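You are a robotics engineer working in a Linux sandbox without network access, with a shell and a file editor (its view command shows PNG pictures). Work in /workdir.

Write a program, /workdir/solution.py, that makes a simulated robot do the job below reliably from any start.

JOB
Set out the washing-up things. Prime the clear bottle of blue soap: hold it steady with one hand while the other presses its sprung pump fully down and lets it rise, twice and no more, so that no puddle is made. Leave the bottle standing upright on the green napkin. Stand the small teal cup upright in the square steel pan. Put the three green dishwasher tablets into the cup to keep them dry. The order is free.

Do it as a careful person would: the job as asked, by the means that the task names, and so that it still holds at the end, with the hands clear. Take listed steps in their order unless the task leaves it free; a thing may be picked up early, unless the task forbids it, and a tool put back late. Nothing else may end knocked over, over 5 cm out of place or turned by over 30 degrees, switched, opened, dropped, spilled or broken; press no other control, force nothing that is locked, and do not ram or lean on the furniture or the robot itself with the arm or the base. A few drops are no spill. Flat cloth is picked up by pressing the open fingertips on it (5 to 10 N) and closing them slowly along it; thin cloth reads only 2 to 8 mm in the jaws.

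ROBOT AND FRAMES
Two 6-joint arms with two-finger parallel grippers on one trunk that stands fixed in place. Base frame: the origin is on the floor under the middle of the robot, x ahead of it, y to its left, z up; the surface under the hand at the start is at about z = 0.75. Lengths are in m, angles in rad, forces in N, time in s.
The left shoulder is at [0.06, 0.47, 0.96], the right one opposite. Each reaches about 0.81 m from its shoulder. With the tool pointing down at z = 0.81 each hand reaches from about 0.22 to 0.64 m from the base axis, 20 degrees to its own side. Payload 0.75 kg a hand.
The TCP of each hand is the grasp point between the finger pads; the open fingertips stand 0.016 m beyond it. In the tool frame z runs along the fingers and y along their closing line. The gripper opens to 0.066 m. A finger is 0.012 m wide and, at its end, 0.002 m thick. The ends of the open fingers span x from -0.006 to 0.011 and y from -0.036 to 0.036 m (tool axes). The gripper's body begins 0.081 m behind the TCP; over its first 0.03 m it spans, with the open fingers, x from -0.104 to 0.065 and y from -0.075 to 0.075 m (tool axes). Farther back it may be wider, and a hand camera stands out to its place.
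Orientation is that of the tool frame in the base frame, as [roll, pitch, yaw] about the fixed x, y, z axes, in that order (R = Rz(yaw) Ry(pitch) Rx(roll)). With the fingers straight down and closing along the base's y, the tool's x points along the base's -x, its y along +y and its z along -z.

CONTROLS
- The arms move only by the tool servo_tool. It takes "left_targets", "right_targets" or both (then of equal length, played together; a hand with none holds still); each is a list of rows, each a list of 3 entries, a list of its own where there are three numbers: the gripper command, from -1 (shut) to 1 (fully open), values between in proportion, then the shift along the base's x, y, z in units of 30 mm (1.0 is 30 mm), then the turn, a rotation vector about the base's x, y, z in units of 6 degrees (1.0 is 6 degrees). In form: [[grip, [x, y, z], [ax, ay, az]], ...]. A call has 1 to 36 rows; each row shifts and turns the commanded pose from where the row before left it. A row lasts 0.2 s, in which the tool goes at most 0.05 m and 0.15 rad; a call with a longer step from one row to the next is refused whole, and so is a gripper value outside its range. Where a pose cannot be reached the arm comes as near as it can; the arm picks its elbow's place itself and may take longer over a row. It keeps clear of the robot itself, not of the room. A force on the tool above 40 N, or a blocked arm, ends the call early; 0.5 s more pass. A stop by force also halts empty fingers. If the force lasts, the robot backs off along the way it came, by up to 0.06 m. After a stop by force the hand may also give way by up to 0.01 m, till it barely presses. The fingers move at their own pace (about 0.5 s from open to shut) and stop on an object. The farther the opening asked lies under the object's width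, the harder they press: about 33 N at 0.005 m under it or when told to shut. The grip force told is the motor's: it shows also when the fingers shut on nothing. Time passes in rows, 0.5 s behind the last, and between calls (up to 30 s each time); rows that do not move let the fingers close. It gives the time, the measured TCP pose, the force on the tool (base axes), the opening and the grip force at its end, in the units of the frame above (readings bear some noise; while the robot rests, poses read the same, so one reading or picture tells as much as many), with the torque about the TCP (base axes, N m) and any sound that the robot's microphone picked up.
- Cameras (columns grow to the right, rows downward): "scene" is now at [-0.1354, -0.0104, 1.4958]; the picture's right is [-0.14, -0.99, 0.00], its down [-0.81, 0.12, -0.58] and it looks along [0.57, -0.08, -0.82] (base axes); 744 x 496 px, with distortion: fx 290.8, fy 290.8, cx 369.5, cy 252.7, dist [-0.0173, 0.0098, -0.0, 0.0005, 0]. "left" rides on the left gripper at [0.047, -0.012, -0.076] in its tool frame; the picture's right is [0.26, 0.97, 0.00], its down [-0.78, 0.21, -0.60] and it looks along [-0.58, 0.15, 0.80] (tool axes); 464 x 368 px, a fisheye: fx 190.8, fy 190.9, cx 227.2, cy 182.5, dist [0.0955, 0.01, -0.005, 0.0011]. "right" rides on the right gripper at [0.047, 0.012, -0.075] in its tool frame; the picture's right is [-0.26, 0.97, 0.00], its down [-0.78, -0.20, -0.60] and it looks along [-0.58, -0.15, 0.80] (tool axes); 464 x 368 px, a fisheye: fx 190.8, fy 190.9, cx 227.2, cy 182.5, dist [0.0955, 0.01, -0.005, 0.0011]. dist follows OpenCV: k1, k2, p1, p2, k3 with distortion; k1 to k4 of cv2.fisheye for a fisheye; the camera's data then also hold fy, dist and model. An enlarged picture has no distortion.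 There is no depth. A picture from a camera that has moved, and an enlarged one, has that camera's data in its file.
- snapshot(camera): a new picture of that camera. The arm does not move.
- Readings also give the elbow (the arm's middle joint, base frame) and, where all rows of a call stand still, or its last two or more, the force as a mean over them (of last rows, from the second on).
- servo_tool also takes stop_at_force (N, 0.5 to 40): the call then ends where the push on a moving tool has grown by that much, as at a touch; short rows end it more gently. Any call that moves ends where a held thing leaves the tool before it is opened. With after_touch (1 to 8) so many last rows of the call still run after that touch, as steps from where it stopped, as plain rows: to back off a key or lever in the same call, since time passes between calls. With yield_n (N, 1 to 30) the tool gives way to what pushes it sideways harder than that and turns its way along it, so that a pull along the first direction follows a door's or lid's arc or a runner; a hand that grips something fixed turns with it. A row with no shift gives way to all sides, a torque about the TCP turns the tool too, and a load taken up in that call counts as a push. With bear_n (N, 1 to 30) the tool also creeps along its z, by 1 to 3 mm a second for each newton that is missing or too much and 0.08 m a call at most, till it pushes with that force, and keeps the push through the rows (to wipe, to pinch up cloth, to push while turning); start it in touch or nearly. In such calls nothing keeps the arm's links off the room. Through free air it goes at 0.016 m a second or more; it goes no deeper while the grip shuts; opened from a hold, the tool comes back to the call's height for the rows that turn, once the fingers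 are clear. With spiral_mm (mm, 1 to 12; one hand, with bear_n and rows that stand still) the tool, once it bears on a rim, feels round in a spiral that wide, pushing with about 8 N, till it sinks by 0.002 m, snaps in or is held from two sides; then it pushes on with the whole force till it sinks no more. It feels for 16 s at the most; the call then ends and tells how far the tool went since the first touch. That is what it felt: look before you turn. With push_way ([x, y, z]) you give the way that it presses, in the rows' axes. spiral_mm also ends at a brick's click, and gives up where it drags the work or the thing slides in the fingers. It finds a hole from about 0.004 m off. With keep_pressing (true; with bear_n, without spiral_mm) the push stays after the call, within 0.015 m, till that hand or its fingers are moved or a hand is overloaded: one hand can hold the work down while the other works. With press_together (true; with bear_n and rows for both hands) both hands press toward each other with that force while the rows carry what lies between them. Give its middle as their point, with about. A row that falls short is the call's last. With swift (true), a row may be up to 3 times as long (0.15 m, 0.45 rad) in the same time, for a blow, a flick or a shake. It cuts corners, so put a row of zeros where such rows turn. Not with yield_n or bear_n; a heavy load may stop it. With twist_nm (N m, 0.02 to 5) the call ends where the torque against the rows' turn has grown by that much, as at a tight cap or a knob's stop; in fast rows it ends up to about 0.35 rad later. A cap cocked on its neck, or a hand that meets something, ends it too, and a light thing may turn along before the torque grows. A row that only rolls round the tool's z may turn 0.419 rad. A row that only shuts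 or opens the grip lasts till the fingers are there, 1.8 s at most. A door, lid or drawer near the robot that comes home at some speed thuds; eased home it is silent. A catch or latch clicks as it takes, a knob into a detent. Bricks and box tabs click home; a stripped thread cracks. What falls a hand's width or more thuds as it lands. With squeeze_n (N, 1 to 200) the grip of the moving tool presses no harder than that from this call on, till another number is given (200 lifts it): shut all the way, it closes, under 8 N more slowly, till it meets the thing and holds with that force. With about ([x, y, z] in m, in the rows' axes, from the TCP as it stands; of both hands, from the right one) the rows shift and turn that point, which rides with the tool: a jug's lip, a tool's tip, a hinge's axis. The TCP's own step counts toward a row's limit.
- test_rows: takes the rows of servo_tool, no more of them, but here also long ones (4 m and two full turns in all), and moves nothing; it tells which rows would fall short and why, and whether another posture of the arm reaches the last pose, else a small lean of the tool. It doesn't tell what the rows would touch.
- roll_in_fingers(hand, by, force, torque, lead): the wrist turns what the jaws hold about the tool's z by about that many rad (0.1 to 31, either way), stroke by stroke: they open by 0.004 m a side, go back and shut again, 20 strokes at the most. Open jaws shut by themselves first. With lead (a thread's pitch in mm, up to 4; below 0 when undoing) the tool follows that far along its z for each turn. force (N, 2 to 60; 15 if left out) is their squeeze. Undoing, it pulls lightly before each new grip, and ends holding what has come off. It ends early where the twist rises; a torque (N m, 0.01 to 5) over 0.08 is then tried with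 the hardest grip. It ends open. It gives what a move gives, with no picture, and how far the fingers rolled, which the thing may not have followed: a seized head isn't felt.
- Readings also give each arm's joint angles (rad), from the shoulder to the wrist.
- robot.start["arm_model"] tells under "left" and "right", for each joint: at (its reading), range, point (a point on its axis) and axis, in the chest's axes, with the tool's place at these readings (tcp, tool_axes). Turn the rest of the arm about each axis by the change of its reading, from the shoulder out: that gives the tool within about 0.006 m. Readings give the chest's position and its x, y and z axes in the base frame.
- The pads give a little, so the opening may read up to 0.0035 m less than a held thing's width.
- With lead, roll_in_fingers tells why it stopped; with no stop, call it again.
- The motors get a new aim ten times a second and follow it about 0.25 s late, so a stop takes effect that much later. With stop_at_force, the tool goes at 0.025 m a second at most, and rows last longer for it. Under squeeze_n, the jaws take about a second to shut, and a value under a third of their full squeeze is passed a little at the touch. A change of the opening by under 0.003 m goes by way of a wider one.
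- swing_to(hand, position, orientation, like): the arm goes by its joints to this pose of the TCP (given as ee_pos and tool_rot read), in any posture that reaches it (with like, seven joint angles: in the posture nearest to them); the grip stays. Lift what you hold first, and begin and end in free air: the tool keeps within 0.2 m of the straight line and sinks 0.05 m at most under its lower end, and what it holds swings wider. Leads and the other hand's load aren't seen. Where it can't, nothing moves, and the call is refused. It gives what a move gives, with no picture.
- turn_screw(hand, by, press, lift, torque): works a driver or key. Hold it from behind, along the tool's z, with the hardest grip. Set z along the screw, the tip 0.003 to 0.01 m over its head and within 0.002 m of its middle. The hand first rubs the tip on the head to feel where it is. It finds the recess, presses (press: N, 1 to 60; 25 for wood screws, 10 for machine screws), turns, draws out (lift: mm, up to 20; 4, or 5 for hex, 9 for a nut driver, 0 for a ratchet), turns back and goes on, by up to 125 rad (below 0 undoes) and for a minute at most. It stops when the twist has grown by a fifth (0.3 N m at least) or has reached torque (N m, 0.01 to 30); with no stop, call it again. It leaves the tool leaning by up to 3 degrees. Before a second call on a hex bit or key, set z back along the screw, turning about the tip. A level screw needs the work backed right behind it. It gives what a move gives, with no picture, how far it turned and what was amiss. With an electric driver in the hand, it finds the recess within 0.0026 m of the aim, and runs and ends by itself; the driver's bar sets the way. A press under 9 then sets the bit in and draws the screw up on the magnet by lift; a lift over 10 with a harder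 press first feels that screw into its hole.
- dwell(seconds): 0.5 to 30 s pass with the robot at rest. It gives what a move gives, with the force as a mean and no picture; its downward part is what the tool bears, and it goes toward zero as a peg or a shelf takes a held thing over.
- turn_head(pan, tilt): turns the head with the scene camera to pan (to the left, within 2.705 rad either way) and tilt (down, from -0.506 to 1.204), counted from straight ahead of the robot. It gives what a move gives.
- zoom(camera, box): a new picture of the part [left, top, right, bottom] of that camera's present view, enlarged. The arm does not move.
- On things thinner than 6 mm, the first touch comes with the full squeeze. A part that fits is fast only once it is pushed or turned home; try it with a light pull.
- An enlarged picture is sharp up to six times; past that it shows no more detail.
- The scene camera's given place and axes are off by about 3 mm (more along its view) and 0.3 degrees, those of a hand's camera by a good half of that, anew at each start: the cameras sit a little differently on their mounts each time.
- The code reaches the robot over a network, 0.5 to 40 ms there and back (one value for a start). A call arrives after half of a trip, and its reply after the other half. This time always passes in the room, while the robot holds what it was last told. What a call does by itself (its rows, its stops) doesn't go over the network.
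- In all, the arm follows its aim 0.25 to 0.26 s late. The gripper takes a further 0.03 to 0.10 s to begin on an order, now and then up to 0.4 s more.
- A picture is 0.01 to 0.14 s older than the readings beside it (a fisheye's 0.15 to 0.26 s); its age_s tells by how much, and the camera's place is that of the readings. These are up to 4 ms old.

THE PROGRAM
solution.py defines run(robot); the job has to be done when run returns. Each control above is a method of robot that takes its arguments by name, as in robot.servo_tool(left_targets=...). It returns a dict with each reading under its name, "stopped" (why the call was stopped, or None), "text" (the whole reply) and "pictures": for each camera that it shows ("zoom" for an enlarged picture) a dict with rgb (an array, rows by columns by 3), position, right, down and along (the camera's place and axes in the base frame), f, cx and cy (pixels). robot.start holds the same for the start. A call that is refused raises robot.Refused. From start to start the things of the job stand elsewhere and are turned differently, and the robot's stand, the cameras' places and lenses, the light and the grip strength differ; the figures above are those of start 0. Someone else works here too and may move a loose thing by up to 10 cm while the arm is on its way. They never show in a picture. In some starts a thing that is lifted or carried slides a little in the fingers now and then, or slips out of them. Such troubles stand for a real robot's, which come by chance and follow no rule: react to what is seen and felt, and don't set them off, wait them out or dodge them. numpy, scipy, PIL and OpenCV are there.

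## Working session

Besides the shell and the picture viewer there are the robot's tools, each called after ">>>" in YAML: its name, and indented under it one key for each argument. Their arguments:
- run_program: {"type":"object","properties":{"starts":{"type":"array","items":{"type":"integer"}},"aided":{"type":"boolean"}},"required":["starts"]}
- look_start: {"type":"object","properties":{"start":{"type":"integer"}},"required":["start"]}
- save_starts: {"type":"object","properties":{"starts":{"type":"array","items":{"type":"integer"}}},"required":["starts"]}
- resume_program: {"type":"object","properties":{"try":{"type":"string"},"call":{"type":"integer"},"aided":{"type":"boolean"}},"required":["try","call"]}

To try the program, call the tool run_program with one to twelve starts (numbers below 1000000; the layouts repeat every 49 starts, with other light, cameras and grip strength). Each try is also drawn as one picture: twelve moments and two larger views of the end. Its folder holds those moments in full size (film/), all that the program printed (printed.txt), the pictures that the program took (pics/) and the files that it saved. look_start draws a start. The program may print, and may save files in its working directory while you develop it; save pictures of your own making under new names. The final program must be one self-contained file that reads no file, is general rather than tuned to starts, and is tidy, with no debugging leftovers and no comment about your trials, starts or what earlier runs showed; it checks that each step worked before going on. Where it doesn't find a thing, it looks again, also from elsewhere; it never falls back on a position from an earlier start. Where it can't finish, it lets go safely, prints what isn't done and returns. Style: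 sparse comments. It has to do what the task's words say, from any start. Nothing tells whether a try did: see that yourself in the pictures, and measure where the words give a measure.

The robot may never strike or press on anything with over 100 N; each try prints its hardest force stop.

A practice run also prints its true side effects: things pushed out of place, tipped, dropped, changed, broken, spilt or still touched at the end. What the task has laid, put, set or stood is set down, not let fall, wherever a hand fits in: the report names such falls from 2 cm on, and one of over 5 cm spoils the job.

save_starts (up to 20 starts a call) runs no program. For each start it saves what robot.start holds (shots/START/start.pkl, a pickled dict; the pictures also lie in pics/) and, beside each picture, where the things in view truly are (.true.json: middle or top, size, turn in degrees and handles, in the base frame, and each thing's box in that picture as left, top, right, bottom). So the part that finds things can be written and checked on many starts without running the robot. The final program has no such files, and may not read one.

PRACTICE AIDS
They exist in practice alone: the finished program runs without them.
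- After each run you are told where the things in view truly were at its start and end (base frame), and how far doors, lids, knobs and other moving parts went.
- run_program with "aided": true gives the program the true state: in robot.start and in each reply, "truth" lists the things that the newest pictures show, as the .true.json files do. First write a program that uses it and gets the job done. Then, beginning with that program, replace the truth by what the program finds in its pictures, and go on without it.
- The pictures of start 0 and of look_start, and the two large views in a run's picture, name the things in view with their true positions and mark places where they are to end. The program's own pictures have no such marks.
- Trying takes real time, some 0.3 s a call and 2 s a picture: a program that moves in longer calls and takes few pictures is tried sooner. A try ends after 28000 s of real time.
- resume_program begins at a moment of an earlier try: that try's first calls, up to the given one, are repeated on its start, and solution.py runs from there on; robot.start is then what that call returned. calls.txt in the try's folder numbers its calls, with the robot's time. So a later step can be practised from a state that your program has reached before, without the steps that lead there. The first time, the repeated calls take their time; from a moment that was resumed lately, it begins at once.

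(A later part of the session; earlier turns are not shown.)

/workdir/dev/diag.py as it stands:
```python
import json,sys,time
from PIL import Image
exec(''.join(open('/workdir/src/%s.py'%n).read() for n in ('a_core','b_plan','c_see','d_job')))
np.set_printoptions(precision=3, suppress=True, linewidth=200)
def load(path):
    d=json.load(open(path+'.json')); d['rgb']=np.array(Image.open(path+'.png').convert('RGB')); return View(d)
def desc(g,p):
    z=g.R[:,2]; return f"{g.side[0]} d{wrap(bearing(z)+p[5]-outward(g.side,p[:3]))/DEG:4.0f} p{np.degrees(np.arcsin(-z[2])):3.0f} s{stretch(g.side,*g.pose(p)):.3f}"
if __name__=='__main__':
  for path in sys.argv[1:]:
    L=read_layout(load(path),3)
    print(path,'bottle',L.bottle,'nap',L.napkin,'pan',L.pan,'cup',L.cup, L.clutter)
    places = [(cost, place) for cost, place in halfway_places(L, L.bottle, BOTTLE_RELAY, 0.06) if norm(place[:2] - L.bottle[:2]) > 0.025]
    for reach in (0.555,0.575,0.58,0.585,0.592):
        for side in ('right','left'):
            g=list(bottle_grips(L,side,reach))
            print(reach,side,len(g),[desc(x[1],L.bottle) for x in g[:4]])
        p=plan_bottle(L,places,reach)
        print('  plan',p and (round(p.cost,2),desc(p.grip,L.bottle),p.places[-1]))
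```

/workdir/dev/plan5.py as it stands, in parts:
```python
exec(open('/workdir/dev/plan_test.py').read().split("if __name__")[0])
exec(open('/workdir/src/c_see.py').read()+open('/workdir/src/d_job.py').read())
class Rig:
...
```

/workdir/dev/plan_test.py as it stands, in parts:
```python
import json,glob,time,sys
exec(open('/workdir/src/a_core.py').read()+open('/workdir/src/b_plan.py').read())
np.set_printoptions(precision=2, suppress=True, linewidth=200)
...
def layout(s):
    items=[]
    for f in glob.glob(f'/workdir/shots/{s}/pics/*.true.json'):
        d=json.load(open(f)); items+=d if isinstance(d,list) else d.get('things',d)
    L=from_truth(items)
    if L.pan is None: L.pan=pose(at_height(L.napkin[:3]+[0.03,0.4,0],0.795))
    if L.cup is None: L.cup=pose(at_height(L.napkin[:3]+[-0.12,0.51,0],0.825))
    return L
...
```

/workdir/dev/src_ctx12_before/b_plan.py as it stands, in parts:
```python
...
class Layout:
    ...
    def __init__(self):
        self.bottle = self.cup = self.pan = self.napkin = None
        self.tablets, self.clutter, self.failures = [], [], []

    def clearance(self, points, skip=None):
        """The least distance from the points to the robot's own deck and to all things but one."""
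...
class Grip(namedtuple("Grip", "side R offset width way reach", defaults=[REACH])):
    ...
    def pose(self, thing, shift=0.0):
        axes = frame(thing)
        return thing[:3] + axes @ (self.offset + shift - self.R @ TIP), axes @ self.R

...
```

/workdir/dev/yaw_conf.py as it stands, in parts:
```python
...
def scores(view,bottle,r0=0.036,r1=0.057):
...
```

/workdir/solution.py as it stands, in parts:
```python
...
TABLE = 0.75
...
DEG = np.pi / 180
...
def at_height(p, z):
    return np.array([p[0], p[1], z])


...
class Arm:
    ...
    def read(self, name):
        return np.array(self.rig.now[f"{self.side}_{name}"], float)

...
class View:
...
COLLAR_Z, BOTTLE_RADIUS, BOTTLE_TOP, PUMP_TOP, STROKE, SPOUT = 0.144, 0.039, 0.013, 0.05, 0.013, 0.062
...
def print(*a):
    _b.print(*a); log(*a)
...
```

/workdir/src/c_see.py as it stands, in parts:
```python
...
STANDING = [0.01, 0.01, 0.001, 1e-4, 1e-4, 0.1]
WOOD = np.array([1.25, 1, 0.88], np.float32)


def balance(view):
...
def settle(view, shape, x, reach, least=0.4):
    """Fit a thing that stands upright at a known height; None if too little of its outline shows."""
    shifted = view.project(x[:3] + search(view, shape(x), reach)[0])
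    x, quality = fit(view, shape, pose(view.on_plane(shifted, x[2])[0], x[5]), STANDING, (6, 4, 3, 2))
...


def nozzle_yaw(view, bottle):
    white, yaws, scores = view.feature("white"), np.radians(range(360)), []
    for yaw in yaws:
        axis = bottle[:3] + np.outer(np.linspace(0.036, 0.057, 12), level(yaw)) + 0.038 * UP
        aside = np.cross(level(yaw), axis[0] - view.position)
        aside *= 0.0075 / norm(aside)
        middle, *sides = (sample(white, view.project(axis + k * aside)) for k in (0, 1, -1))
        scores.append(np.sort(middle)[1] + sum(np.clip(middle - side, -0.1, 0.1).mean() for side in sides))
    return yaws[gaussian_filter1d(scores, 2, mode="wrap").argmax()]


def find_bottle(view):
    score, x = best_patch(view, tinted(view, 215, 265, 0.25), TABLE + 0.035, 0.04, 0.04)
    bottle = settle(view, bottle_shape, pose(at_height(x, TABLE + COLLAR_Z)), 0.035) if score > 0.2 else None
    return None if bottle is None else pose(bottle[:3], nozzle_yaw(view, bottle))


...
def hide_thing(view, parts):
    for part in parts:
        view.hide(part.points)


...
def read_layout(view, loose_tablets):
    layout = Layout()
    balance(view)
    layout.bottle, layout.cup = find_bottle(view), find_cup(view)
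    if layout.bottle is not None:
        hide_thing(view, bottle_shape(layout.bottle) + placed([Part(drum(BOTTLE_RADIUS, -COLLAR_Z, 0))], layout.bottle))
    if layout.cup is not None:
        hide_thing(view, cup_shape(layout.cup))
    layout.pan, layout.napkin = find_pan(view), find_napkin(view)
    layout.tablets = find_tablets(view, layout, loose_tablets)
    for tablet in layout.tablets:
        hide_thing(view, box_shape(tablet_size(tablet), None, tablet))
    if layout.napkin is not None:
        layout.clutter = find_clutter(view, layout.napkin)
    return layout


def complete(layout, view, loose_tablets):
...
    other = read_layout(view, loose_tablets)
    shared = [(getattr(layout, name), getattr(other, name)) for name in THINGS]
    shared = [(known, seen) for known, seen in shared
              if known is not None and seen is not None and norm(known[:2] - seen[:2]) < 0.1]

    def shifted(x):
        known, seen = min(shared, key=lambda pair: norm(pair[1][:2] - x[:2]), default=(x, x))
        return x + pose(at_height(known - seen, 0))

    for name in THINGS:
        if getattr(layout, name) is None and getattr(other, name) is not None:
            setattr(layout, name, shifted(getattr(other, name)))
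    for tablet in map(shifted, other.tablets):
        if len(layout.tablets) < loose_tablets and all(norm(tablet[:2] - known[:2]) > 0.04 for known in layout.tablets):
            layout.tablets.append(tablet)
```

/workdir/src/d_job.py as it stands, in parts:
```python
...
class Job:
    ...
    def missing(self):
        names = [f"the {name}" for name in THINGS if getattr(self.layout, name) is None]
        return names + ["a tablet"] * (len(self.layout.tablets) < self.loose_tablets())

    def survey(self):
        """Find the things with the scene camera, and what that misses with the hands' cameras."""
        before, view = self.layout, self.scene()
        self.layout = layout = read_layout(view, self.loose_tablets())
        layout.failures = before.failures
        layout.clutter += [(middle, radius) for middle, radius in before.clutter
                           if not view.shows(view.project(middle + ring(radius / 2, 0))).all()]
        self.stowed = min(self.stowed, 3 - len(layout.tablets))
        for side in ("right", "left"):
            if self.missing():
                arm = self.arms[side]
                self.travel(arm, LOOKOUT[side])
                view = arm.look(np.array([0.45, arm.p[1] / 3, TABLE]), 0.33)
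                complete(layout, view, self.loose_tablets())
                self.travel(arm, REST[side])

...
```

View /workdir/dev/v.png

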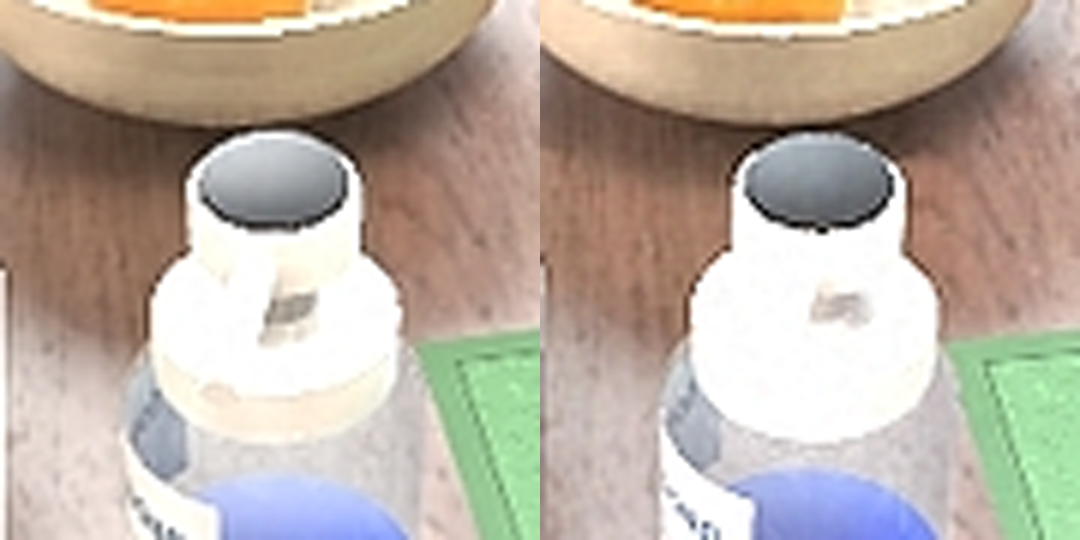

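```bash
cd /workdir && python - <<'EOF'
def edit(p, pairs):
    s=open(p).read()
    for old,new in pairs:
        assert s.count(old)==1, old
        s=s.replace(old,new)
    open(p,'w').write(s)
edit('/workdir/src/c_see.py',[
('''def nozzle_yaw(view, bottle):
''','''def nozzle_yaw(view, bottle):
    """The nozzle's direction and its lead over all others, which is small where it shows white on white."""
'''),
('''    return yaws[gaussian_filter1d(scores, 2, mode="wrap").argmax()]
''','''    scores = gaussian_filter1d(scores, 2, mode="wrap")
    best = scores.argmax()
    return yaws[best], scores[best] - np.roll(scores, -best)[16:-15].max()
'''),
('''    bottle = settle(view, bottle_shape, pose(at_height(x, TABLE + COLLAR_Z)), 0.035) if score > 0.2 else None
    return None if bottle is None else pose(bottle[:3], nozzle_yaw(view, bottle))
''','''    return settle(view, bottle_shape, pose(at_height(x, TABLE + COLLAR_Z)), 0.035) if score > 0.2 else None
'''),
('''    if layout.bottle is not None:
        hide_thing(view, bottle_shape''','''    if layout.bottle is not None:
        layout.bottle[5], layout.nozzle_lead = nozzle_yaw(view, layout.bottle)
        hide_thing(view, bottle_shape'''),
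('''            setattr(layout, name, shifted(getattr(other, name)))
''','''            setattr(layout, name, shifted(getattr(other, name)))
    if layout.nozzle_lead < min(CLEAR_LEAD, other.nozzle_lead):
        layout.bottle[5], layout.nozzle_lead = other.bottle[5], other.nozzle_lead
'''),
('''WOOD = np.array([1.25, 1, 0.88], np.float32)
''','''WOOD = np.array([1.25, 1, 0.88], np.float32)
CLEAR_LEAD = 0.02
'''),
])
edit('/workdir/src/b_plan.py',[
('''        self.tablets, self.clutter, self.failures = [], [], []
''','''        self.tablets, self.clutter, self.failures = [], [], []
        self.nozzle_lead = 0.0
''')])
edit('/workdir/src/d_job.py',[
('''            if self.missing():
''','''            if self.missing() or layout.nozzle_lead < CLEAR_LEAD:
''')])
EOF
grep -n "find_bottle\|nozzle_yaw" src/*.py
cat > dev/t12.py <<'EOF'
import pickle,glob
exec(open('/workdir/dev/diag.py').read().split("if __name__")[0])
f=lambda x: None if x is None else '%.0f %.0f %.0f'%(x[0]*1e3,x[1]*1e3,x[5]/DEG)
P=lambda n: View(pickle.load(open(f'/workdir/runs/117_start3222/s{n:03d}.pkl','rb'))[0])
for a,b,n in ((1,2,3),(13,14,3),(37,38,3),(60,61,2)):
    L=read_layout(P(a),n); print(f(L.bottle),L.nozzle_lead,len(L.tablets))
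    complete(L,P(b),n); print('  hand',f(L.bottle),L.nozzle_lead,len(L.tablets))
EOF
python dev/t12.py; sh dev/build.sh final; awk 'length>120' solution.py; python -m pyflakes solution.py 2>&1 | head
```

```text
src/c_see.py:60:def nozzle_yaw(view, bottle):
src/c_see.py:74:def find_bottle(view):
src/c_see.py:179:    layout.bottle, layout.cup = find_bottle(view), find_cup(view)
src/c_see.py:181:        layout.bottle[5], layout.nozzle_lead = nozzle_yaw(view, layout.bottle)
593 -45 205 0.0017750263 3
  hand 593 -45 165 0.072277784 3
499 -76 247 0.17336535 3
  hand 499 -76 247 0.17336535 3
473 -92 279 0.16672707 3
  hand 473 -92 279 0.16672707 3
631 -271 216 0.011197805 2
  hand 631 -271 221 0.087371826 2
python3.13: No module named pyflakes
```

```bash
cd /workdir && sed -i 's/            if self.missing() or layout.nozzle_lead < CLEAR_LEAD:/            if self.missing() or (self.bottle_to_do() and layout.nozzle_lead < CLEAR_LEAD):/' src/d_job.py && sh dev/build.sh final && awk 'length>120' solution.py; cp solution.py dev/final_118.py; diff dev/final_112.py solution.py
```

```text
649a650
>         self.nozzle_lead = 0.0
950a952
> CLEAR_LEAD = 0.02
993c995
< def settle(view, shape, x, reach):
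---
> def settle(view, shape, x, reach, least=0.4):
997c999
<     return pose(x[:3], x[5]) if quality > 0.4 else None
---
>     return pose(x[:3], x[5]) if quality > least else None
1000a1003
>     """The nozzle's direction and its lead over all others, which is small where it shows white on white."""
1008c1011,1013
<     return yaws[gaussian_filter1d(scores, 2, mode="wrap").argmax()]
---
>     scores = gaussian_filter1d(scores, 2, mode="wrap")
>     best = scores.argmax()
>     return yaws[best], scores[best] - np.roll(scores, -best)[16:-15].max()
1013,1014c1018
<     bottle = settle(view, bottle_shape, pose(at_height(x, TABLE + COLLAR_Z)), 0.035) if score > 0.2 else None
<     return None if bottle is None else pose(bottle[:3], nozzle_yaw(view, bottle))
---
>     return settle(view, bottle_shape, pose(at_height(x, TABLE + COLLAR_Z)), 0.035) if score > 0.2 else None
1070a1075,1081
> def bleached_tablet(view, green, near):
>     """In glaring light the top looks white; a clean outline with a streak of green still tells a tablet."""
>     shape = partial(box_shape, TABLET, "white")
>     tablet = settle(view, shape, near, 0.005, least=0.8)
>     return tablet if tablet is not None and green[view.covered(shape(tablet)[0].points, 0)].mean() > 0.08 else None
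> 
> 
1083c1094
<             score, tablet = best_patch(view, mask, TABLE + TABLET[2], *TABLET[:2] / 2)
---
>             score, patch = best_patch(view, mask, TABLE + TABLET[2], *TABLET[:2] / 2)
1086,1090c1097,1103
<             upset = upset_tablet(view, (green, white), tablet[:3])
<             if upset is not None or clearly_green:
<                 tablets.append(tablet if upset is None else upset)
<                 hide_tablet(view, tablets[-1])
<             mask &= ~view.covered(tablet_shape(tablet)[0].points, 1)
---
>             tablet = upset_tablet(view, (green, white), patch[:3])
>             if tablet is None:
>                 tablet = patch if clearly_green else bleached_tablet(view, green, patch)
>             if tablet is not None:
>                 tablets.append(tablet)
>                 hide_tablet(view, tablet)
>             mask &= ~view.covered(tablet_shape(patch)[0].points, 1)
1109a1123
>         layout.bottle[5], layout.nozzle_lead = nozzle_yaw(view, layout.bottle)
1123c1137
<     """Add what is missing from a hand camera's view, shifted as the nearest thing that both layouts share."""
---
>     """Add what is missing from a hand camera's view, shifted as the nearest thing on which both layouts agree."""
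1126c1140,1141
<     shared = [(known, seen) for known, seen in shared if known is not None and seen is not None]
---
>     shared = [(known, seen) for known, seen in shared
>               if known is not None and seen is not None and norm(known[:2] - seen[:2]) < 0.1]
1134a1150,1151
>     if layout.nozzle_lead < min(CLEAR_LEAD, other.nozzle_lead):
>         layout.bottle[5], layout.nozzle_lead = other.bottle[5], other.nozzle_lead
1225c1242
<             if self.missing():
---
>             if self.missing() or (self.bottle_to_do() and layout.nozzle_lead < CLEAR_LEAD):
1508,1509c1525,1528
<         plan = plan_bottle(layout, places) or plan_bottle(layout, places, LOADED_REACH)
<         return plan and partial(self.carry, plan, BOTTLE)
---
>         for reach in (EASY_REACH, LOADED_REACH, REACH):
>             if plan := plan_bottle(layout, places, reach):
>                 return partial(self.carry, plan, BOTTLE)
>         return None
```

>>> run_program:
  starts: [3222,5035,5085,5086,5087,5088,5089,5090,5091,5092,5093,5094]

```text
start 3222: the program ran to its end; ended at 431 s after 390 calls; force stops 0; side effects: none; picture: runs/118_start3222/film.png
truly, at the start (base frame, m): hand soap bottle middle [0.586, -0.04, 0.828], turned -105.0 degrees; hand soap pump middle [0.582, -0.039, 0.928], slid to -0.0 (shut 0.0, open 0.013); green napkin middle [0.62, -0.26, 0.75], its own corners [[0.747, -0.091, 0.75], [0.45, -0.133, 0.75], [0.492, -0.43, 0.75], [0.789, -0.388, 0.75]], 100% lying open; brush cup middle [0.5, 0.25, 0.788], turned 180.0 degrees; cakepan top [0.65, 0.14, 0.754], turned 180.0 degrees; dishwasher tablet middle [0.464, 0.058, 0.758], turned -135.0 degrees; dishwasher tablet middle [0.325, 0.028, 0.758], turned -3.0 degrees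; dishwasher tablet middle [0.424, -0.003, 0.758], turned -160.0 degrees
truly, at the end (base frame, m): hand soap bottle middle [0.625, -0.261, 0.829], turned -30.0 degrees; hand soap pump middle [0.623, -0.265, 0.929], slid to -0.0 (shut 0.0, open 0.013); green napkin middle [0.619, -0.26, 0.75], its own corners [[0.747, -0.091, 0.75], [0.45, -0.133, 0.75], [0.492, -0.429, 0.75], [0.789, -0.388, 0.75]], 100% lying open; brush cup middle [0.613, 0.156, 0.792], turned -175.0 degrees; cakepan top [0.65, 0.14, 0.754], turned 180.0 degrees; dishwasher tablet middle [0.614, 0.159, 0.782], turned -16.0 degrees; dishwasher tablet middle [0.612, 0.154, 0.766], turned -18.0 degrees; dishwasher tablet middle [0.617, 0.158, 0.798], turned -31.0 degrees; bunch of keys middle [0.5, -0.28, 0.754], turned -150.0 degrees
truly, parts that move: hand soap pump slides from 0 (shut) to 13 (open) mm: -0 at the start, -0 to 13 on the way, -0 at the end
Done.

start 5035: the program ran to its end; ended at 452 s after 404 calls; force stops 1, the hardest at 40 N; side effects: none; picture: runs/118_start5035/film.png
truly, at the start (base frame, m): hand soap bottle middle [0.586, -0.04, 0.828], turned -105.0 degrees; hand soap pump middle [0.582, -0.039, 0.928], slid to -0.0 (shut 0.0, open 0.013); green napkin middle [0.62, -0.26, 0.75], its own corners [[0.747, -0.091, 0.75], [0.45, -0.133, 0.75], [0.492, -0.43, 0.75], [0.789, -0.388, 0.75]], 100% lying open; brush cup middle [0.5, 0.25, 0.788], turned 180.0 degrees; cakepan top [0.65, 0.14, 0.754], turned 180.0 degrees; dishwasher tablet middle [0.464, 0.058, 0.758], turned -135.0 degrees; dishwasher tablet middle [0.325, 0.028, 0.758], turned -3.0 degrees; dishwasher tablet middle [0.424, -0.003, 0.758], turned -160.0 degrees
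truly, at the end (base frame, m): hand soap bottle middle [0.628, -0.26, 0.829], turned -30.0 degrees; hand soap pump middle [0.626, -0.263, 0.929], slid to -0.0 (shut 0.0, open 0.013); green napkin middle [0.619, -0.26, 0.75], its own corners [[0.747, -0.091, 0.75], [0.45, -0.133, 0.75], [0.492, -0.429, 0.75], [0.789, -0.388, 0.75]], 100% lying open; brush cup middle [0.608, 0.169, 0.792], turned -163.0 degrees; cakepan top [0.65, 0.14, 0.754], turned 180.0 degrees; dishwasher tablet middle [0.608, 0.169, 0.782], turned 176.0 degrees; dishwasher tablet middle [0.607, 0.168, 0.766], turned -6.0 degrees; dishwasher tablet middle [0.612, 0.169, 0.798], turned -3.0 degrees; bunch of keys middle [0.5, -0.28, 0.754], turned -150.0 degrees
truly, parts that move: hand soap pump slides from 0 (shut) to 13 (open) mm: -0 at the start, -0 to 13 on the way, -0 at the end
Looking again: the tablet is not where it was.
Looking again: the left arm was stopped: stopped in row 4 (left hand): the force on the tool passed its limit at 40 N (the readings are from after the stop); the commanded pose is now the measured one.
Done.

start 5085: the program ran to its end; ended at 264 s after 256 calls; force stops 0; side effects: none; picture: runs/118_start5085/film.png
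truly, at the start (base frame, m): hand soap bottle middle [0.551, 0.023, 0.828], turned 35.0 degrees; hand soap pump middle [0.553, 0.019, 0.928], slid to -0.0 (shut 0.0, open 0.013); green napkin middle [0.57, -0.21, 0.75], its own corners [[0.697, -0.041, 0.75], [0.4, -0.083, 0.75], [0.442, -0.38, 0.75], [0.739, -0.338, 0.75]], 100% lying open; brush cup middle [0.45, 0.3, 0.788], turned 180.0 degrees; cakepan top [0.6, 0.19, 0.754], turned 180.0 degrees; dishwasher tablet middle [0.357, 0.098, 0.758], turned 164.0 degrees; dishwasher tablet middle [0.265, 0.073, 0.758], turned -167.0 degrees; dishwasher tablet middle [0.397, 0.032, 0.758], turned -40.0 degrees; cake pan middle [0.6, 0.19, 0.772], turned 180.0 degrees
truly, at the end (base frame, m): hand soap bottle middle [0.571, -0.216, 0.829], turned -10.0 degrees; hand soap pump middle [0.57, -0.22, 0.929], slid to -0.0 (shut 0.0, open 0.013); green napkin middle [0.57, -0.21, 0.75], its own corners [[0.697, -0.041, 0.75], [0.4, -0.083, 0.75], [0.442, -0.38, 0.75], [0.739, -0.338, 0.75]], 100% lying open; brush cup middle [0.56, 0.211, 0.792], turned 179.0 degrees; cakepan top [0.6, 0.19, 0.754], turned 180.0 degrees; dishwasher tablet middle [0.56, 0.211, 0.766], turned 161.0 degrees; dishwasher tablet middle [0.558, 0.21, 0.782], turned 160.0 degrees; dishwasher tablet middle [0.563, 0.208, 0.798], turned 141.0 degrees; bunch of keys middle [0.45, -0.23, 0.754], turned -150.0 degrees
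truly, parts that move: hand soap pump slides from 0 (shut) to 13 (open) mm: -0 at the start, -0 to 13 on the way, -0 at the end
Looking again: the tablet is not where it was.
Done.

start 5086: the program ran to its end; ended at 246 s after 244 calls; force stops 0; side effects: none; picture: runs/118_start5086/film.png
truly, at the start (base frame, m): hand soap bottle middle [0.473, -0.025, 0.828], turned -12.0 degrees; hand soap pump middle [0.472, -0.029, 0.928], slid to -0.0 (shut 0.0, open 0.013); green napkin middle [0.52, -0.26, 0.75], its own corners [[0.647, -0.091, 0.75], [0.35, -0.133, 0.75], [0.392, -0.429, 0.75], [0.689, -0.388, 0.75]], 100% lying open; brush cup middle [0.4, 0.25, 0.788], turned 180.0 degrees; cakepan top [0.55, 0.14, 0.754], turned -180.0 degrees; dishwasher tablet middle [0.406, 0.097, 0.758], turned -46.0 degrees; dishwasher tablet middle [0.324, 0.105, 0.758], turned -164.0 degrees; dishwasher tablet middle [0.367, -0.019, 0.758], turned -141.0 degrees; bunch of keys middle [0.4, -0.28, 0.754], turned -150.0 degrees
truly, at the end (base frame, m): hand soap bottle middle [0.515, -0.27, 0.829], turned 7.0 degrees; hand soap pump middle [0.515, -0.274, 0.929], slid to -0.0 (shut 0.0, open 0.013); green napkin middle [0.52, -0.26, 0.75], its own corners [[0.647, -0.091, 0.75], [0.35, -0.133, 0.75], [0.392, -0.429, 0.75], [0.689, -0.388, 0.75]], 100% lying open; brush cup middle [0.513, 0.17, 0.792], turned -179.0 degrees; cakepan top [0.55, 0.14, 0.754], turned 180.0 degrees; dishwasher tablet middle [0.511, 0.172, 0.782], turned -33.0 degrees; dishwasher tablet middle [0.514, 0.168, 0.766], turned 140.0 degrees; dishwasher tablet middle [0.511, 0.172, 0.798], turned 142.0 degrees; bunch of keys middle [0.4, -0.28, 0.754], turned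 -150.0 degrees
truly, parts that move: hand soap pump slides from 0 (shut) to 13 (open) mm: -0 at the start, -0 to 13 on the way, -0 at the end
Done.

start 5087: the program ran to its end; ended at 235 s after 240 calls; force stops 0; side effects: none; picture: runs/118_start5087/film.png
truly, at the start (base frame, m): hand soap bottle middle [0.453, -0.034, 0.828], turned 117.0 degrees; hand soap pump middle [0.457, -0.032, 0.928], slid to -0.0 (shut 0.0, open 0.013); green napkin middle [0.57, -0.26, 0.75], its own corners [[0.697, -0.091, 0.75], [0.4, -0.133, 0.75], [0.442, -0.43, 0.75], [0.739, -0.388, 0.75]], 100% lying open; brush cup middle [0.45, 0.25, 0.788], turned 180.0 degrees; cakepan top [0.6, 0.14, 0.754], turned 180.0 degrees; dishwasher tablet middle [0.418, 0.144, 0.758], turned 151.0 degrees; dishwasher tablet middle [0.285, 0.156, 0.758], turned -119.0 degrees; dishwasher tablet middle [0.346, 0.109, 0.758], turned 15.0 degrees; bunch of keys middle [0.45, -0.28, 0.754], turned -150.0 degrees
truly, at the end (base frame, m): hand soap bottle middle [0.573, -0.261, 0.829], turned 90.0 degrees; hand soap pump middle [0.577, -0.261, 0.929], slid to -0.0 (shut 0.0, open 0.013); green napkin middle [0.569, -0.26, 0.75], its own corners [[0.697, -0.091, 0.75], [0.4, -0.133, 0.75], [0.442, -0.43, 0.75], [0.738, -0.388, 0.75]], 100% lying open; brush cup middle [0.559, 0.166, 0.792], turned -179.0 degrees; cakepan top [0.6, 0.14, 0.754], turned 180.0 degrees; dishwasher tablet middle [0.557, 0.167, 0.766], turned 152.0 degrees; dishwasher tablet middle [0.563, 0.165, 0.798], turned -22.0 degrees; dishwasher tablet middle [0.559, 0.168, 0.782], turned -35.0 degrees; bunch of keys middle [0.45, -0.28, 0.754], turned -150.0 degrees
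truly, parts that move: hand soap pump slides from 0 (shut) to 13 (open) mm: -0 at the start, -0 to 13 on the way, -0 at the end
Done.

start 5088: the program ran to its end; ended at 262 s after 262 calls; force stops 0; side effects: none; picture: runs/118_start5088/film.png
truly, at the start (base frame, m): hand soap bottle middle [0.484, -0.029, 0.828], turned 30.0 degrees; hand soap pump middle [0.486, -0.033, 0.928], slid to -0.0 (shut 0.0, open 0.013); green napkin middle [0.52, -0.26, 0.75], its own corners [[0.647, -0.091, 0.75], [0.35, -0.133, 0.75], [0.392, -0.43, 0.75], [0.689, -0.388, 0.75]], 100% lying open; brush cup middle [0.4, 0.25, 0.788], turned 180.0 degrees; cakepan top [0.55, 0.14, 0.754], turned 180.0 degrees; dishwasher tablet middle [0.33, 0.112, 0.758], turned 125.0 degrees; dishwasher tablet middle [0.371, -0.064, 0.758], turned -51.0 degrees; dishwasher tablet middle [0.296, 0.042, 0.758], turned -30.0 degrees; bunch of keys middle [0.4, -0.28, 0.754], turned -150.0 degrees; cake pan middle [0.55, 0.14, 0.772], turned 180.0 degrees
truly, at the end (base frame, m): hand soap bottle middle [0.525, -0.256, 0.829], turned 10.0 degrees; hand soap pump middle [0.526, -0.26, 0.929], slid to -0.0 (shut 0.0, open 0.013); green napkin middle [0.519, -0.26, 0.75], its own corners [[0.647, -0.091, 0.75], [0.35, -0.133, 0.75], [0.392, -0.429, 0.75], [0.689, -0.388, 0.75]], 100% lying open; brush cup middle [0.521, 0.158, 0.792], turned -176.0 degrees; cakepan top [0.55, 0.14, 0.754], turned 180.0 degrees; dishwasher tablet middle [0.521, 0.159, 0.766], turned 141.0 degrees; dishwasher tablet middle [0.52, 0.158, 0.798], turned -62.0 degrees; dishwasher tablet middle [0.52, 0.161, 0.782], turned 113.0 degrees; bunch of keys middle [0.4, -0.28, 0.754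], turned -150.0 degrees
truly, parts that move: hand soap pump slides from 0 (shut) to 13 (open) mm: -0 at the start, -0 to 13 on the way, -0 at the end
Looking again: the tablet is not where it was.
Done.

start 5089: the program ran to its end; ended at 272 s after 266 calls; force stops 0; side effects: none; picture: runs/118_start5089/film.png
truly, at the start (base frame, m): hand soap bottle middle [0.437, 0.005, 0.828], turned -100.0 degrees; hand soap pump middle [0.433, 0.006, 0.928], slid to -0.0 (shut 0.0, open 0.013); green napkin middle [0.57, -0.26, 0.75], its own corners [[0.697, -0.091, 0.75], [0.4, -0.133, 0.75], [0.442, -0.43, 0.75], [0.739, -0.388, 0.75]], 100% lying open; brush cup middle [0.45, 0.25, 0.788], turned 180.0 degrees; cakepan top [0.6, 0.14, 0.754], turned 180.0 degrees; dishwasher tablet middle [0.424, 0.146, 0.758], turned 2.0 degrees; dishwasher tablet middle [0.418, 0.094, 0.758], turned 110.0 degrees; dishwasher tablet middle [0.343, 0.045, 0.758], turned 47.0 degrees; bunch of keys middle [0.45, -0.28, 0.754], turned -150.0 degrees; cake pan middle [0.6, 0.14, 0.772], turned 180.0 degrees
truly, at the end (base frame, m): hand soap bottle middle [0.573, -0.263, 0.829], turned -10.0 degrees; hand soap pump middle [0.572, -0.267, 0.929], slid to -0.0 (shut 0.0, open 0.013); green napkin middle [0.57, -0.261, 0.75], its own corners [[0.697, -0.091, 0.75], [0.402, -0.134, 0.75], [0.442, -0.43, 0.75], [0.739, -0.388, 0.75]], 100% lying open; brush cup middle [0.577, 0.156, 0.792], turned -138.0 degrees; cakepan top [0.6, 0.14, 0.754], turned -180.0 degrees; dishwasher tablet middle [0.579, 0.155, 0.798], turned 19.0 degrees; dishwasher tablet middle [0.58, 0.157, 0.782], turned -151.0 degrees; dishwasher tablet middle [0.579, 0.157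, 0.766], turned -169.0 degrees; bunch of keys middle [0.45, -0.28, 0.754], turned -150.0 degrees
truly, parts that move: hand soap pump slides from 0 (shut) to 13 (open) mm: -0 at the start, -0 to 13 on the way, -0 at the end
Done.

start 5090: the program ran to its end; ended at 306 s after 284 calls; force stops 0; side effects: none; picture: runs/118_start5090/film.png
truly, at the start (base frame, m): hand soap bottle middle [0.55, -0.05, 0.828], turned 180.0 degrees; hand soap pump middle [0.55, -0.046, 0.928], slid to -0.0 (shut 0.0, open 0.013); green napkin middle [0.62, -0.26, 0.75], its own corners [[0.747, -0.091, 0.75], [0.45, -0.133, 0.75], [0.492, -0.429, 0.75], [0.789, -0.388, 0.75]], 100% lying open; brush cup middle [0.5, 0.25, 0.788], turned 180.0 degrees; cakepan top [0.65, 0.14, 0.754], turned -180.0 degrees; dishwasher tablet middle [0.492, 0.027, 0.758], turned 26.0 degrees; dishwasher tablet middle [0.372, -0.032, 0.758], turned -96.0 degrees; dishwasher tablet middle [0.398, 0.034, 0.758], turned 6.0 degrees
truly, at the end (base frame, m): hand soap bottle middle [0.612, -0.256, 0.829], turned 89.0 degrees; hand soap pump middle [0.616, -0.257, 0.929], slid to -0.0 (shut 0.0, open 0.013); green napkin middle [0.62, -0.26, 0.75], its own corners [[0.747, -0.091, 0.75], [0.454, -0.134, 0.75], [0.493, -0.43, 0.75], [0.79, -0.388, 0.75]], 100% lying open; brush cup middle [0.603, 0.165, 0.792], turned -169.0 degrees; cakepan top [0.65, 0.14, 0.754], turned 180.0 degrees; dishwasher tablet middle [0.603, 0.169, 0.798], turned 135.0 degrees; dishwasher tablet middle [0.604, 0.167, 0.766], turned 164.0 degrees; dishwasher tablet middle [0.603, 0.168, 0.782], turned -15.0 degrees; bunch of keys middle [0.5, -0.28, 0.754], turned -150.0 degrees
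truly, parts that move: hand soap pump slides from 0 (shut) to 13 (open) mm: -0 at the start, -0 to 13 on the way, -0 at the end
Done.

start 5091: the program ran to its end; ended at 267 s after 249 calls; force stops 0; side effects: none; picture: runs/118_start5091/film.png
truly, at the start (base frame, m): hand soap bottle middle [0.556, -0.024, 0.828], turned -179.0 degrees; hand soap pump middle [0.556, -0.02, 0.928], slid to -0.0 (shut 0.0, open 0.013); green napkin middle [0.57, -0.26, 0.75], its own corners [[0.697, -0.091, 0.75], [0.4, -0.133, 0.75], [0.442, -0.43, 0.75], [0.739, -0.388, 0.75]], 100% lying open; brush cup middle [0.45, 0.25, 0.788], turned 180.0 degrees; cakepan top [0.6, 0.14, 0.754], turned 180.0 degrees; dishwasher tablet middle [0.359, 0.052, 0.758], turned 71.0 degrees; dishwasher tablet middle [0.416, 0.033, 0.758], turned -144.0 degrees; dishwasher tablet middle [0.439, -0.053, 0.758], turned 167.0 degrees; bunch of keys middle [0.45, -0.28, 0.754], turned -150.0 degrees
truly, at the end (base frame, m): hand soap bottle middle [0.571, -0.259, 0.829], turned 91.0 degrees; hand soap pump middle [0.576, -0.259, 0.929], slid to -0.0 (shut 0.0, open 0.013); green napkin middle [0.57, -0.26, 0.75], its own corners [[0.697, -0.091, 0.75], [0.4, -0.133, 0.75], [0.442, -0.429, 0.75], [0.739, -0.388, 0.75]], 100% lying open; brush cup middle [0.569, 0.165, 0.792], turned -128.0 degrees; cakepan top [0.6, 0.14, 0.754], turned 180.0 degrees; dishwasher tablet middle [0.568, 0.167, 0.766], turned -138.0 degrees; dishwasher tablet middle [0.571, 0.167, 0.782], turned 35.0 degrees; dishwasher tablet middle [0.569, 0.169, 0.798], turned -155.0 degrees; bunch of keys middle [0.45, -0.28, 0.754], turned -150.0 degrees
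truly, parts that move: hand soap pump slides from 0 (shut) to 13 (open) mm: -0 at the start, -0 to 13 on the way, -0 at the end
Done.

start 5092: the program ran to its end; ended at 257 s after 250 calls; force stops 0; side effects: none; picture: runs/118_start5092/film.png
truly, at the start (base frame, m): hand soap bottle middle [0.45, -0.05, 0.828], turned 180.0 degrees; hand soap pump middle [0.45, -0.046, 0.928], slid to -0.0 (shut 0.0, open 0.013); green napkin middle [0.52, -0.26, 0.75], its own corners [[0.647, -0.091, 0.75], [0.35, -0.133, 0.75], [0.392, -0.43, 0.75], [0.689, -0.388, 0.75]], 100% lying open; brush cup middle [0.4, 0.25, 0.788], turned 180.0 degrees; cakepan top [0.55, 0.14, 0.754], turned 180.0 degrees; dishwasher tablet middle [0.362, 0.126, 0.758], turned -161.0 degrees; dishwasher tablet middle [0.263, 0.096, 0.758], turned -166.0 degrees; dishwasher tablet middle [0.392, 0.023, 0.758], turned 119.0 degrees; bunch of keys middle [0.4, -0.28, 0.754], turned -150.0 degrees; cake pan middle [0.55, 0.14, 0.772], turned 180.0 degrees
truly, at the end (base frame, m): hand soap bottle middle [0.519, -0.267, 0.829], turned 89.0 degrees; hand soap pump middle [0.523, -0.267, 0.929], slid to -0.0 (shut 0.0, open 0.013); green napkin middle [0.519, -0.26, 0.75], its own corners [[0.647, -0.091, 0.75], [0.35, -0.133, 0.75], [0.392, -0.429, 0.75], [0.689, -0.388, 0.75]], 100% lying open; brush cup middle [0.522, 0.157, 0.792], turned 177.0 degrees; cakepan top [0.55, 0.14, 0.754], turned 180.0 degrees; dishwasher tablet middle [0.522, 0.157, 0.766], turned 142.0 degrees; dishwasher tablet middle [0.523, 0.158, 0.782], turned -39.0 degrees; dishwasher tablet middle [0.523, 0.158, 0.798], turned 139.0 degrees; bunch of keys middle [0.4, -0.28, 0.754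], turned -150.0 degrees
truly, parts that move: hand soap pump slides from 0 (shut) to 13 (open) mm: -0 at the start, -0 to 13 on the way, -0 at the end
Looking again: the tablet is not where it was.
Done.

start 5093: the program ran to its end; ended at 275 s after 253 calls; force stops 0; side effects: none; picture: runs/118_start5093/film.png
truly, at the start (base frame, m): hand soap bottle middle [0.356, -0.038, 0.828], turned -17.0 degrees; hand soap pump middle [0.355, -0.042, 0.928], slid to -0.0 (shut 0.0, open 0.013); green napkin middle [0.57, -0.26, 0.75], its own corners [[0.697, -0.091, 0.75], [0.4, -0.133, 0.75], [0.442, -0.43, 0.75], [0.739, -0.388, 0.75]], 100% lying open; brush cup middle [0.45, 0.25, 0.788], turned 180.0 degrees; cakepan top [0.6, 0.14, 0.754], turned 180.0 degrees; dishwasher tablet middle [0.312, 0.189, 0.758], turned 139.0 degrees; dishwasher tablet middle [0.461, 0.033, 0.758], turned -40.0 degrees; dishwasher tablet middle [0.482, -0.058, 0.758], turned 99.0 degrees; bunch of keys middle [0.45, -0.28, 0.754], turned -150.0 degrees; cake pan middle [0.6, 0.14, 0.772], turned 180.0 degrees
truly, at the end (base frame, m): hand soap bottle middle [0.574, -0.261, 0.829], turned -28.0 degrees; hand soap pump middle [0.572, -0.264, 0.929], slid to -0.0 (shut 0.0, open 0.013); green napkin middle [0.569, -0.26, 0.75], its own corners [[0.697, -0.091, 0.75], [0.4, -0.133, 0.75], [0.442, -0.429, 0.75], [0.739, -0.388, 0.75]], 100% lying open; brush cup middle [0.563, 0.157, 0.792], turned -130.0 degrees; cakepan top [0.6, 0.14, 0.754], turned 180.0 degrees; dishwasher tablet middle [0.562, 0.16, 0.766], turned -138.0 degrees; dishwasher tablet middle [0.565, 0.16, 0.782], turned 80.0 degrees; dishwasher tablet middle [0.56, 0.161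, 0.798], turned -139.0 degrees; bunch of keys middle [0.45, -0.28, 0.754], turned -150.0 degrees
truly, parts that move: hand soap pump slides from 0 (shut) to 13 (open) mm: -0 at the start, -0 to 13 on the way, -0 at the end
Done.

start 5094: the program ran to its end; ended at 253 s after 238 calls; force stops 0; side effects: none; picture: runs/118_start5094/film.png
truly, at the start (base frame, m): hand soap bottle middle [0.466, 0.033, 0.828], turned -99.0 degrees; hand soap pump middle [0.462, 0.033, 0.928], slid to -0.0 (shut 0.0, open 0.013); green napkin middle [0.57, -0.21, 0.75], its own corners [[0.697, -0.041, 0.75], [0.4, -0.083, 0.75], [0.442, -0.38, 0.75], [0.739, -0.338, 0.75]], 100% lying open; brush cup middle [0.45, 0.3, 0.788], turned 180.0 degrees; cakepan top [0.6, 0.19, 0.754], turned 180.0 degrees; dishwasher tablet middle [0.447, 0.173, 0.758], turned 115.0 degrees; dishwasher tablet middle [0.325, 0.1, 0.758], turned -71.0 degrees; dishwasher tablet middle [0.353, 0.038, 0.758], turned -108.0 degrees; bunch of keys middle [0.45, -0.23, 0.754], turned -150.0 degrees
truly, at the end (base frame, m): hand soap bottle middle [0.545, -0.2, 0.829], turned -3.0 degrees; hand soap pump middle [0.545, -0.204, 0.929], slid to -0.0 (shut 0.0, open 0.013); green napkin middle [0.569, -0.21, 0.75], its own corners [[0.697, -0.041, 0.75], [0.401, -0.083, 0.75], [0.442, -0.379, 0.75], [0.738, -0.337, 0.75]], 100% lying open; brush cup middle [0.557, 0.212, 0.792], turned -178.0 degrees; cakepan top [0.6, 0.19, 0.754], turned 180.0 degrees; dishwasher tablet middle [0.562, 0.209, 0.808], turned 145.0 degrees; dishwasher tablet middle [0.557, 0.212, 0.766], turned -24.0 degrees; dishwasher tablet middle [0.558, 0.215, 0.787], turned -21.0 degrees; bunch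 of keys middle [0.45, -0.23, 0.754], turned -151.0 degrees
truly, parts that move: hand soap pump slides from 0 (shut) to 13 (open) mm: -0 at the start, -0 to 13 on the way, -0 at the end
Done.
```

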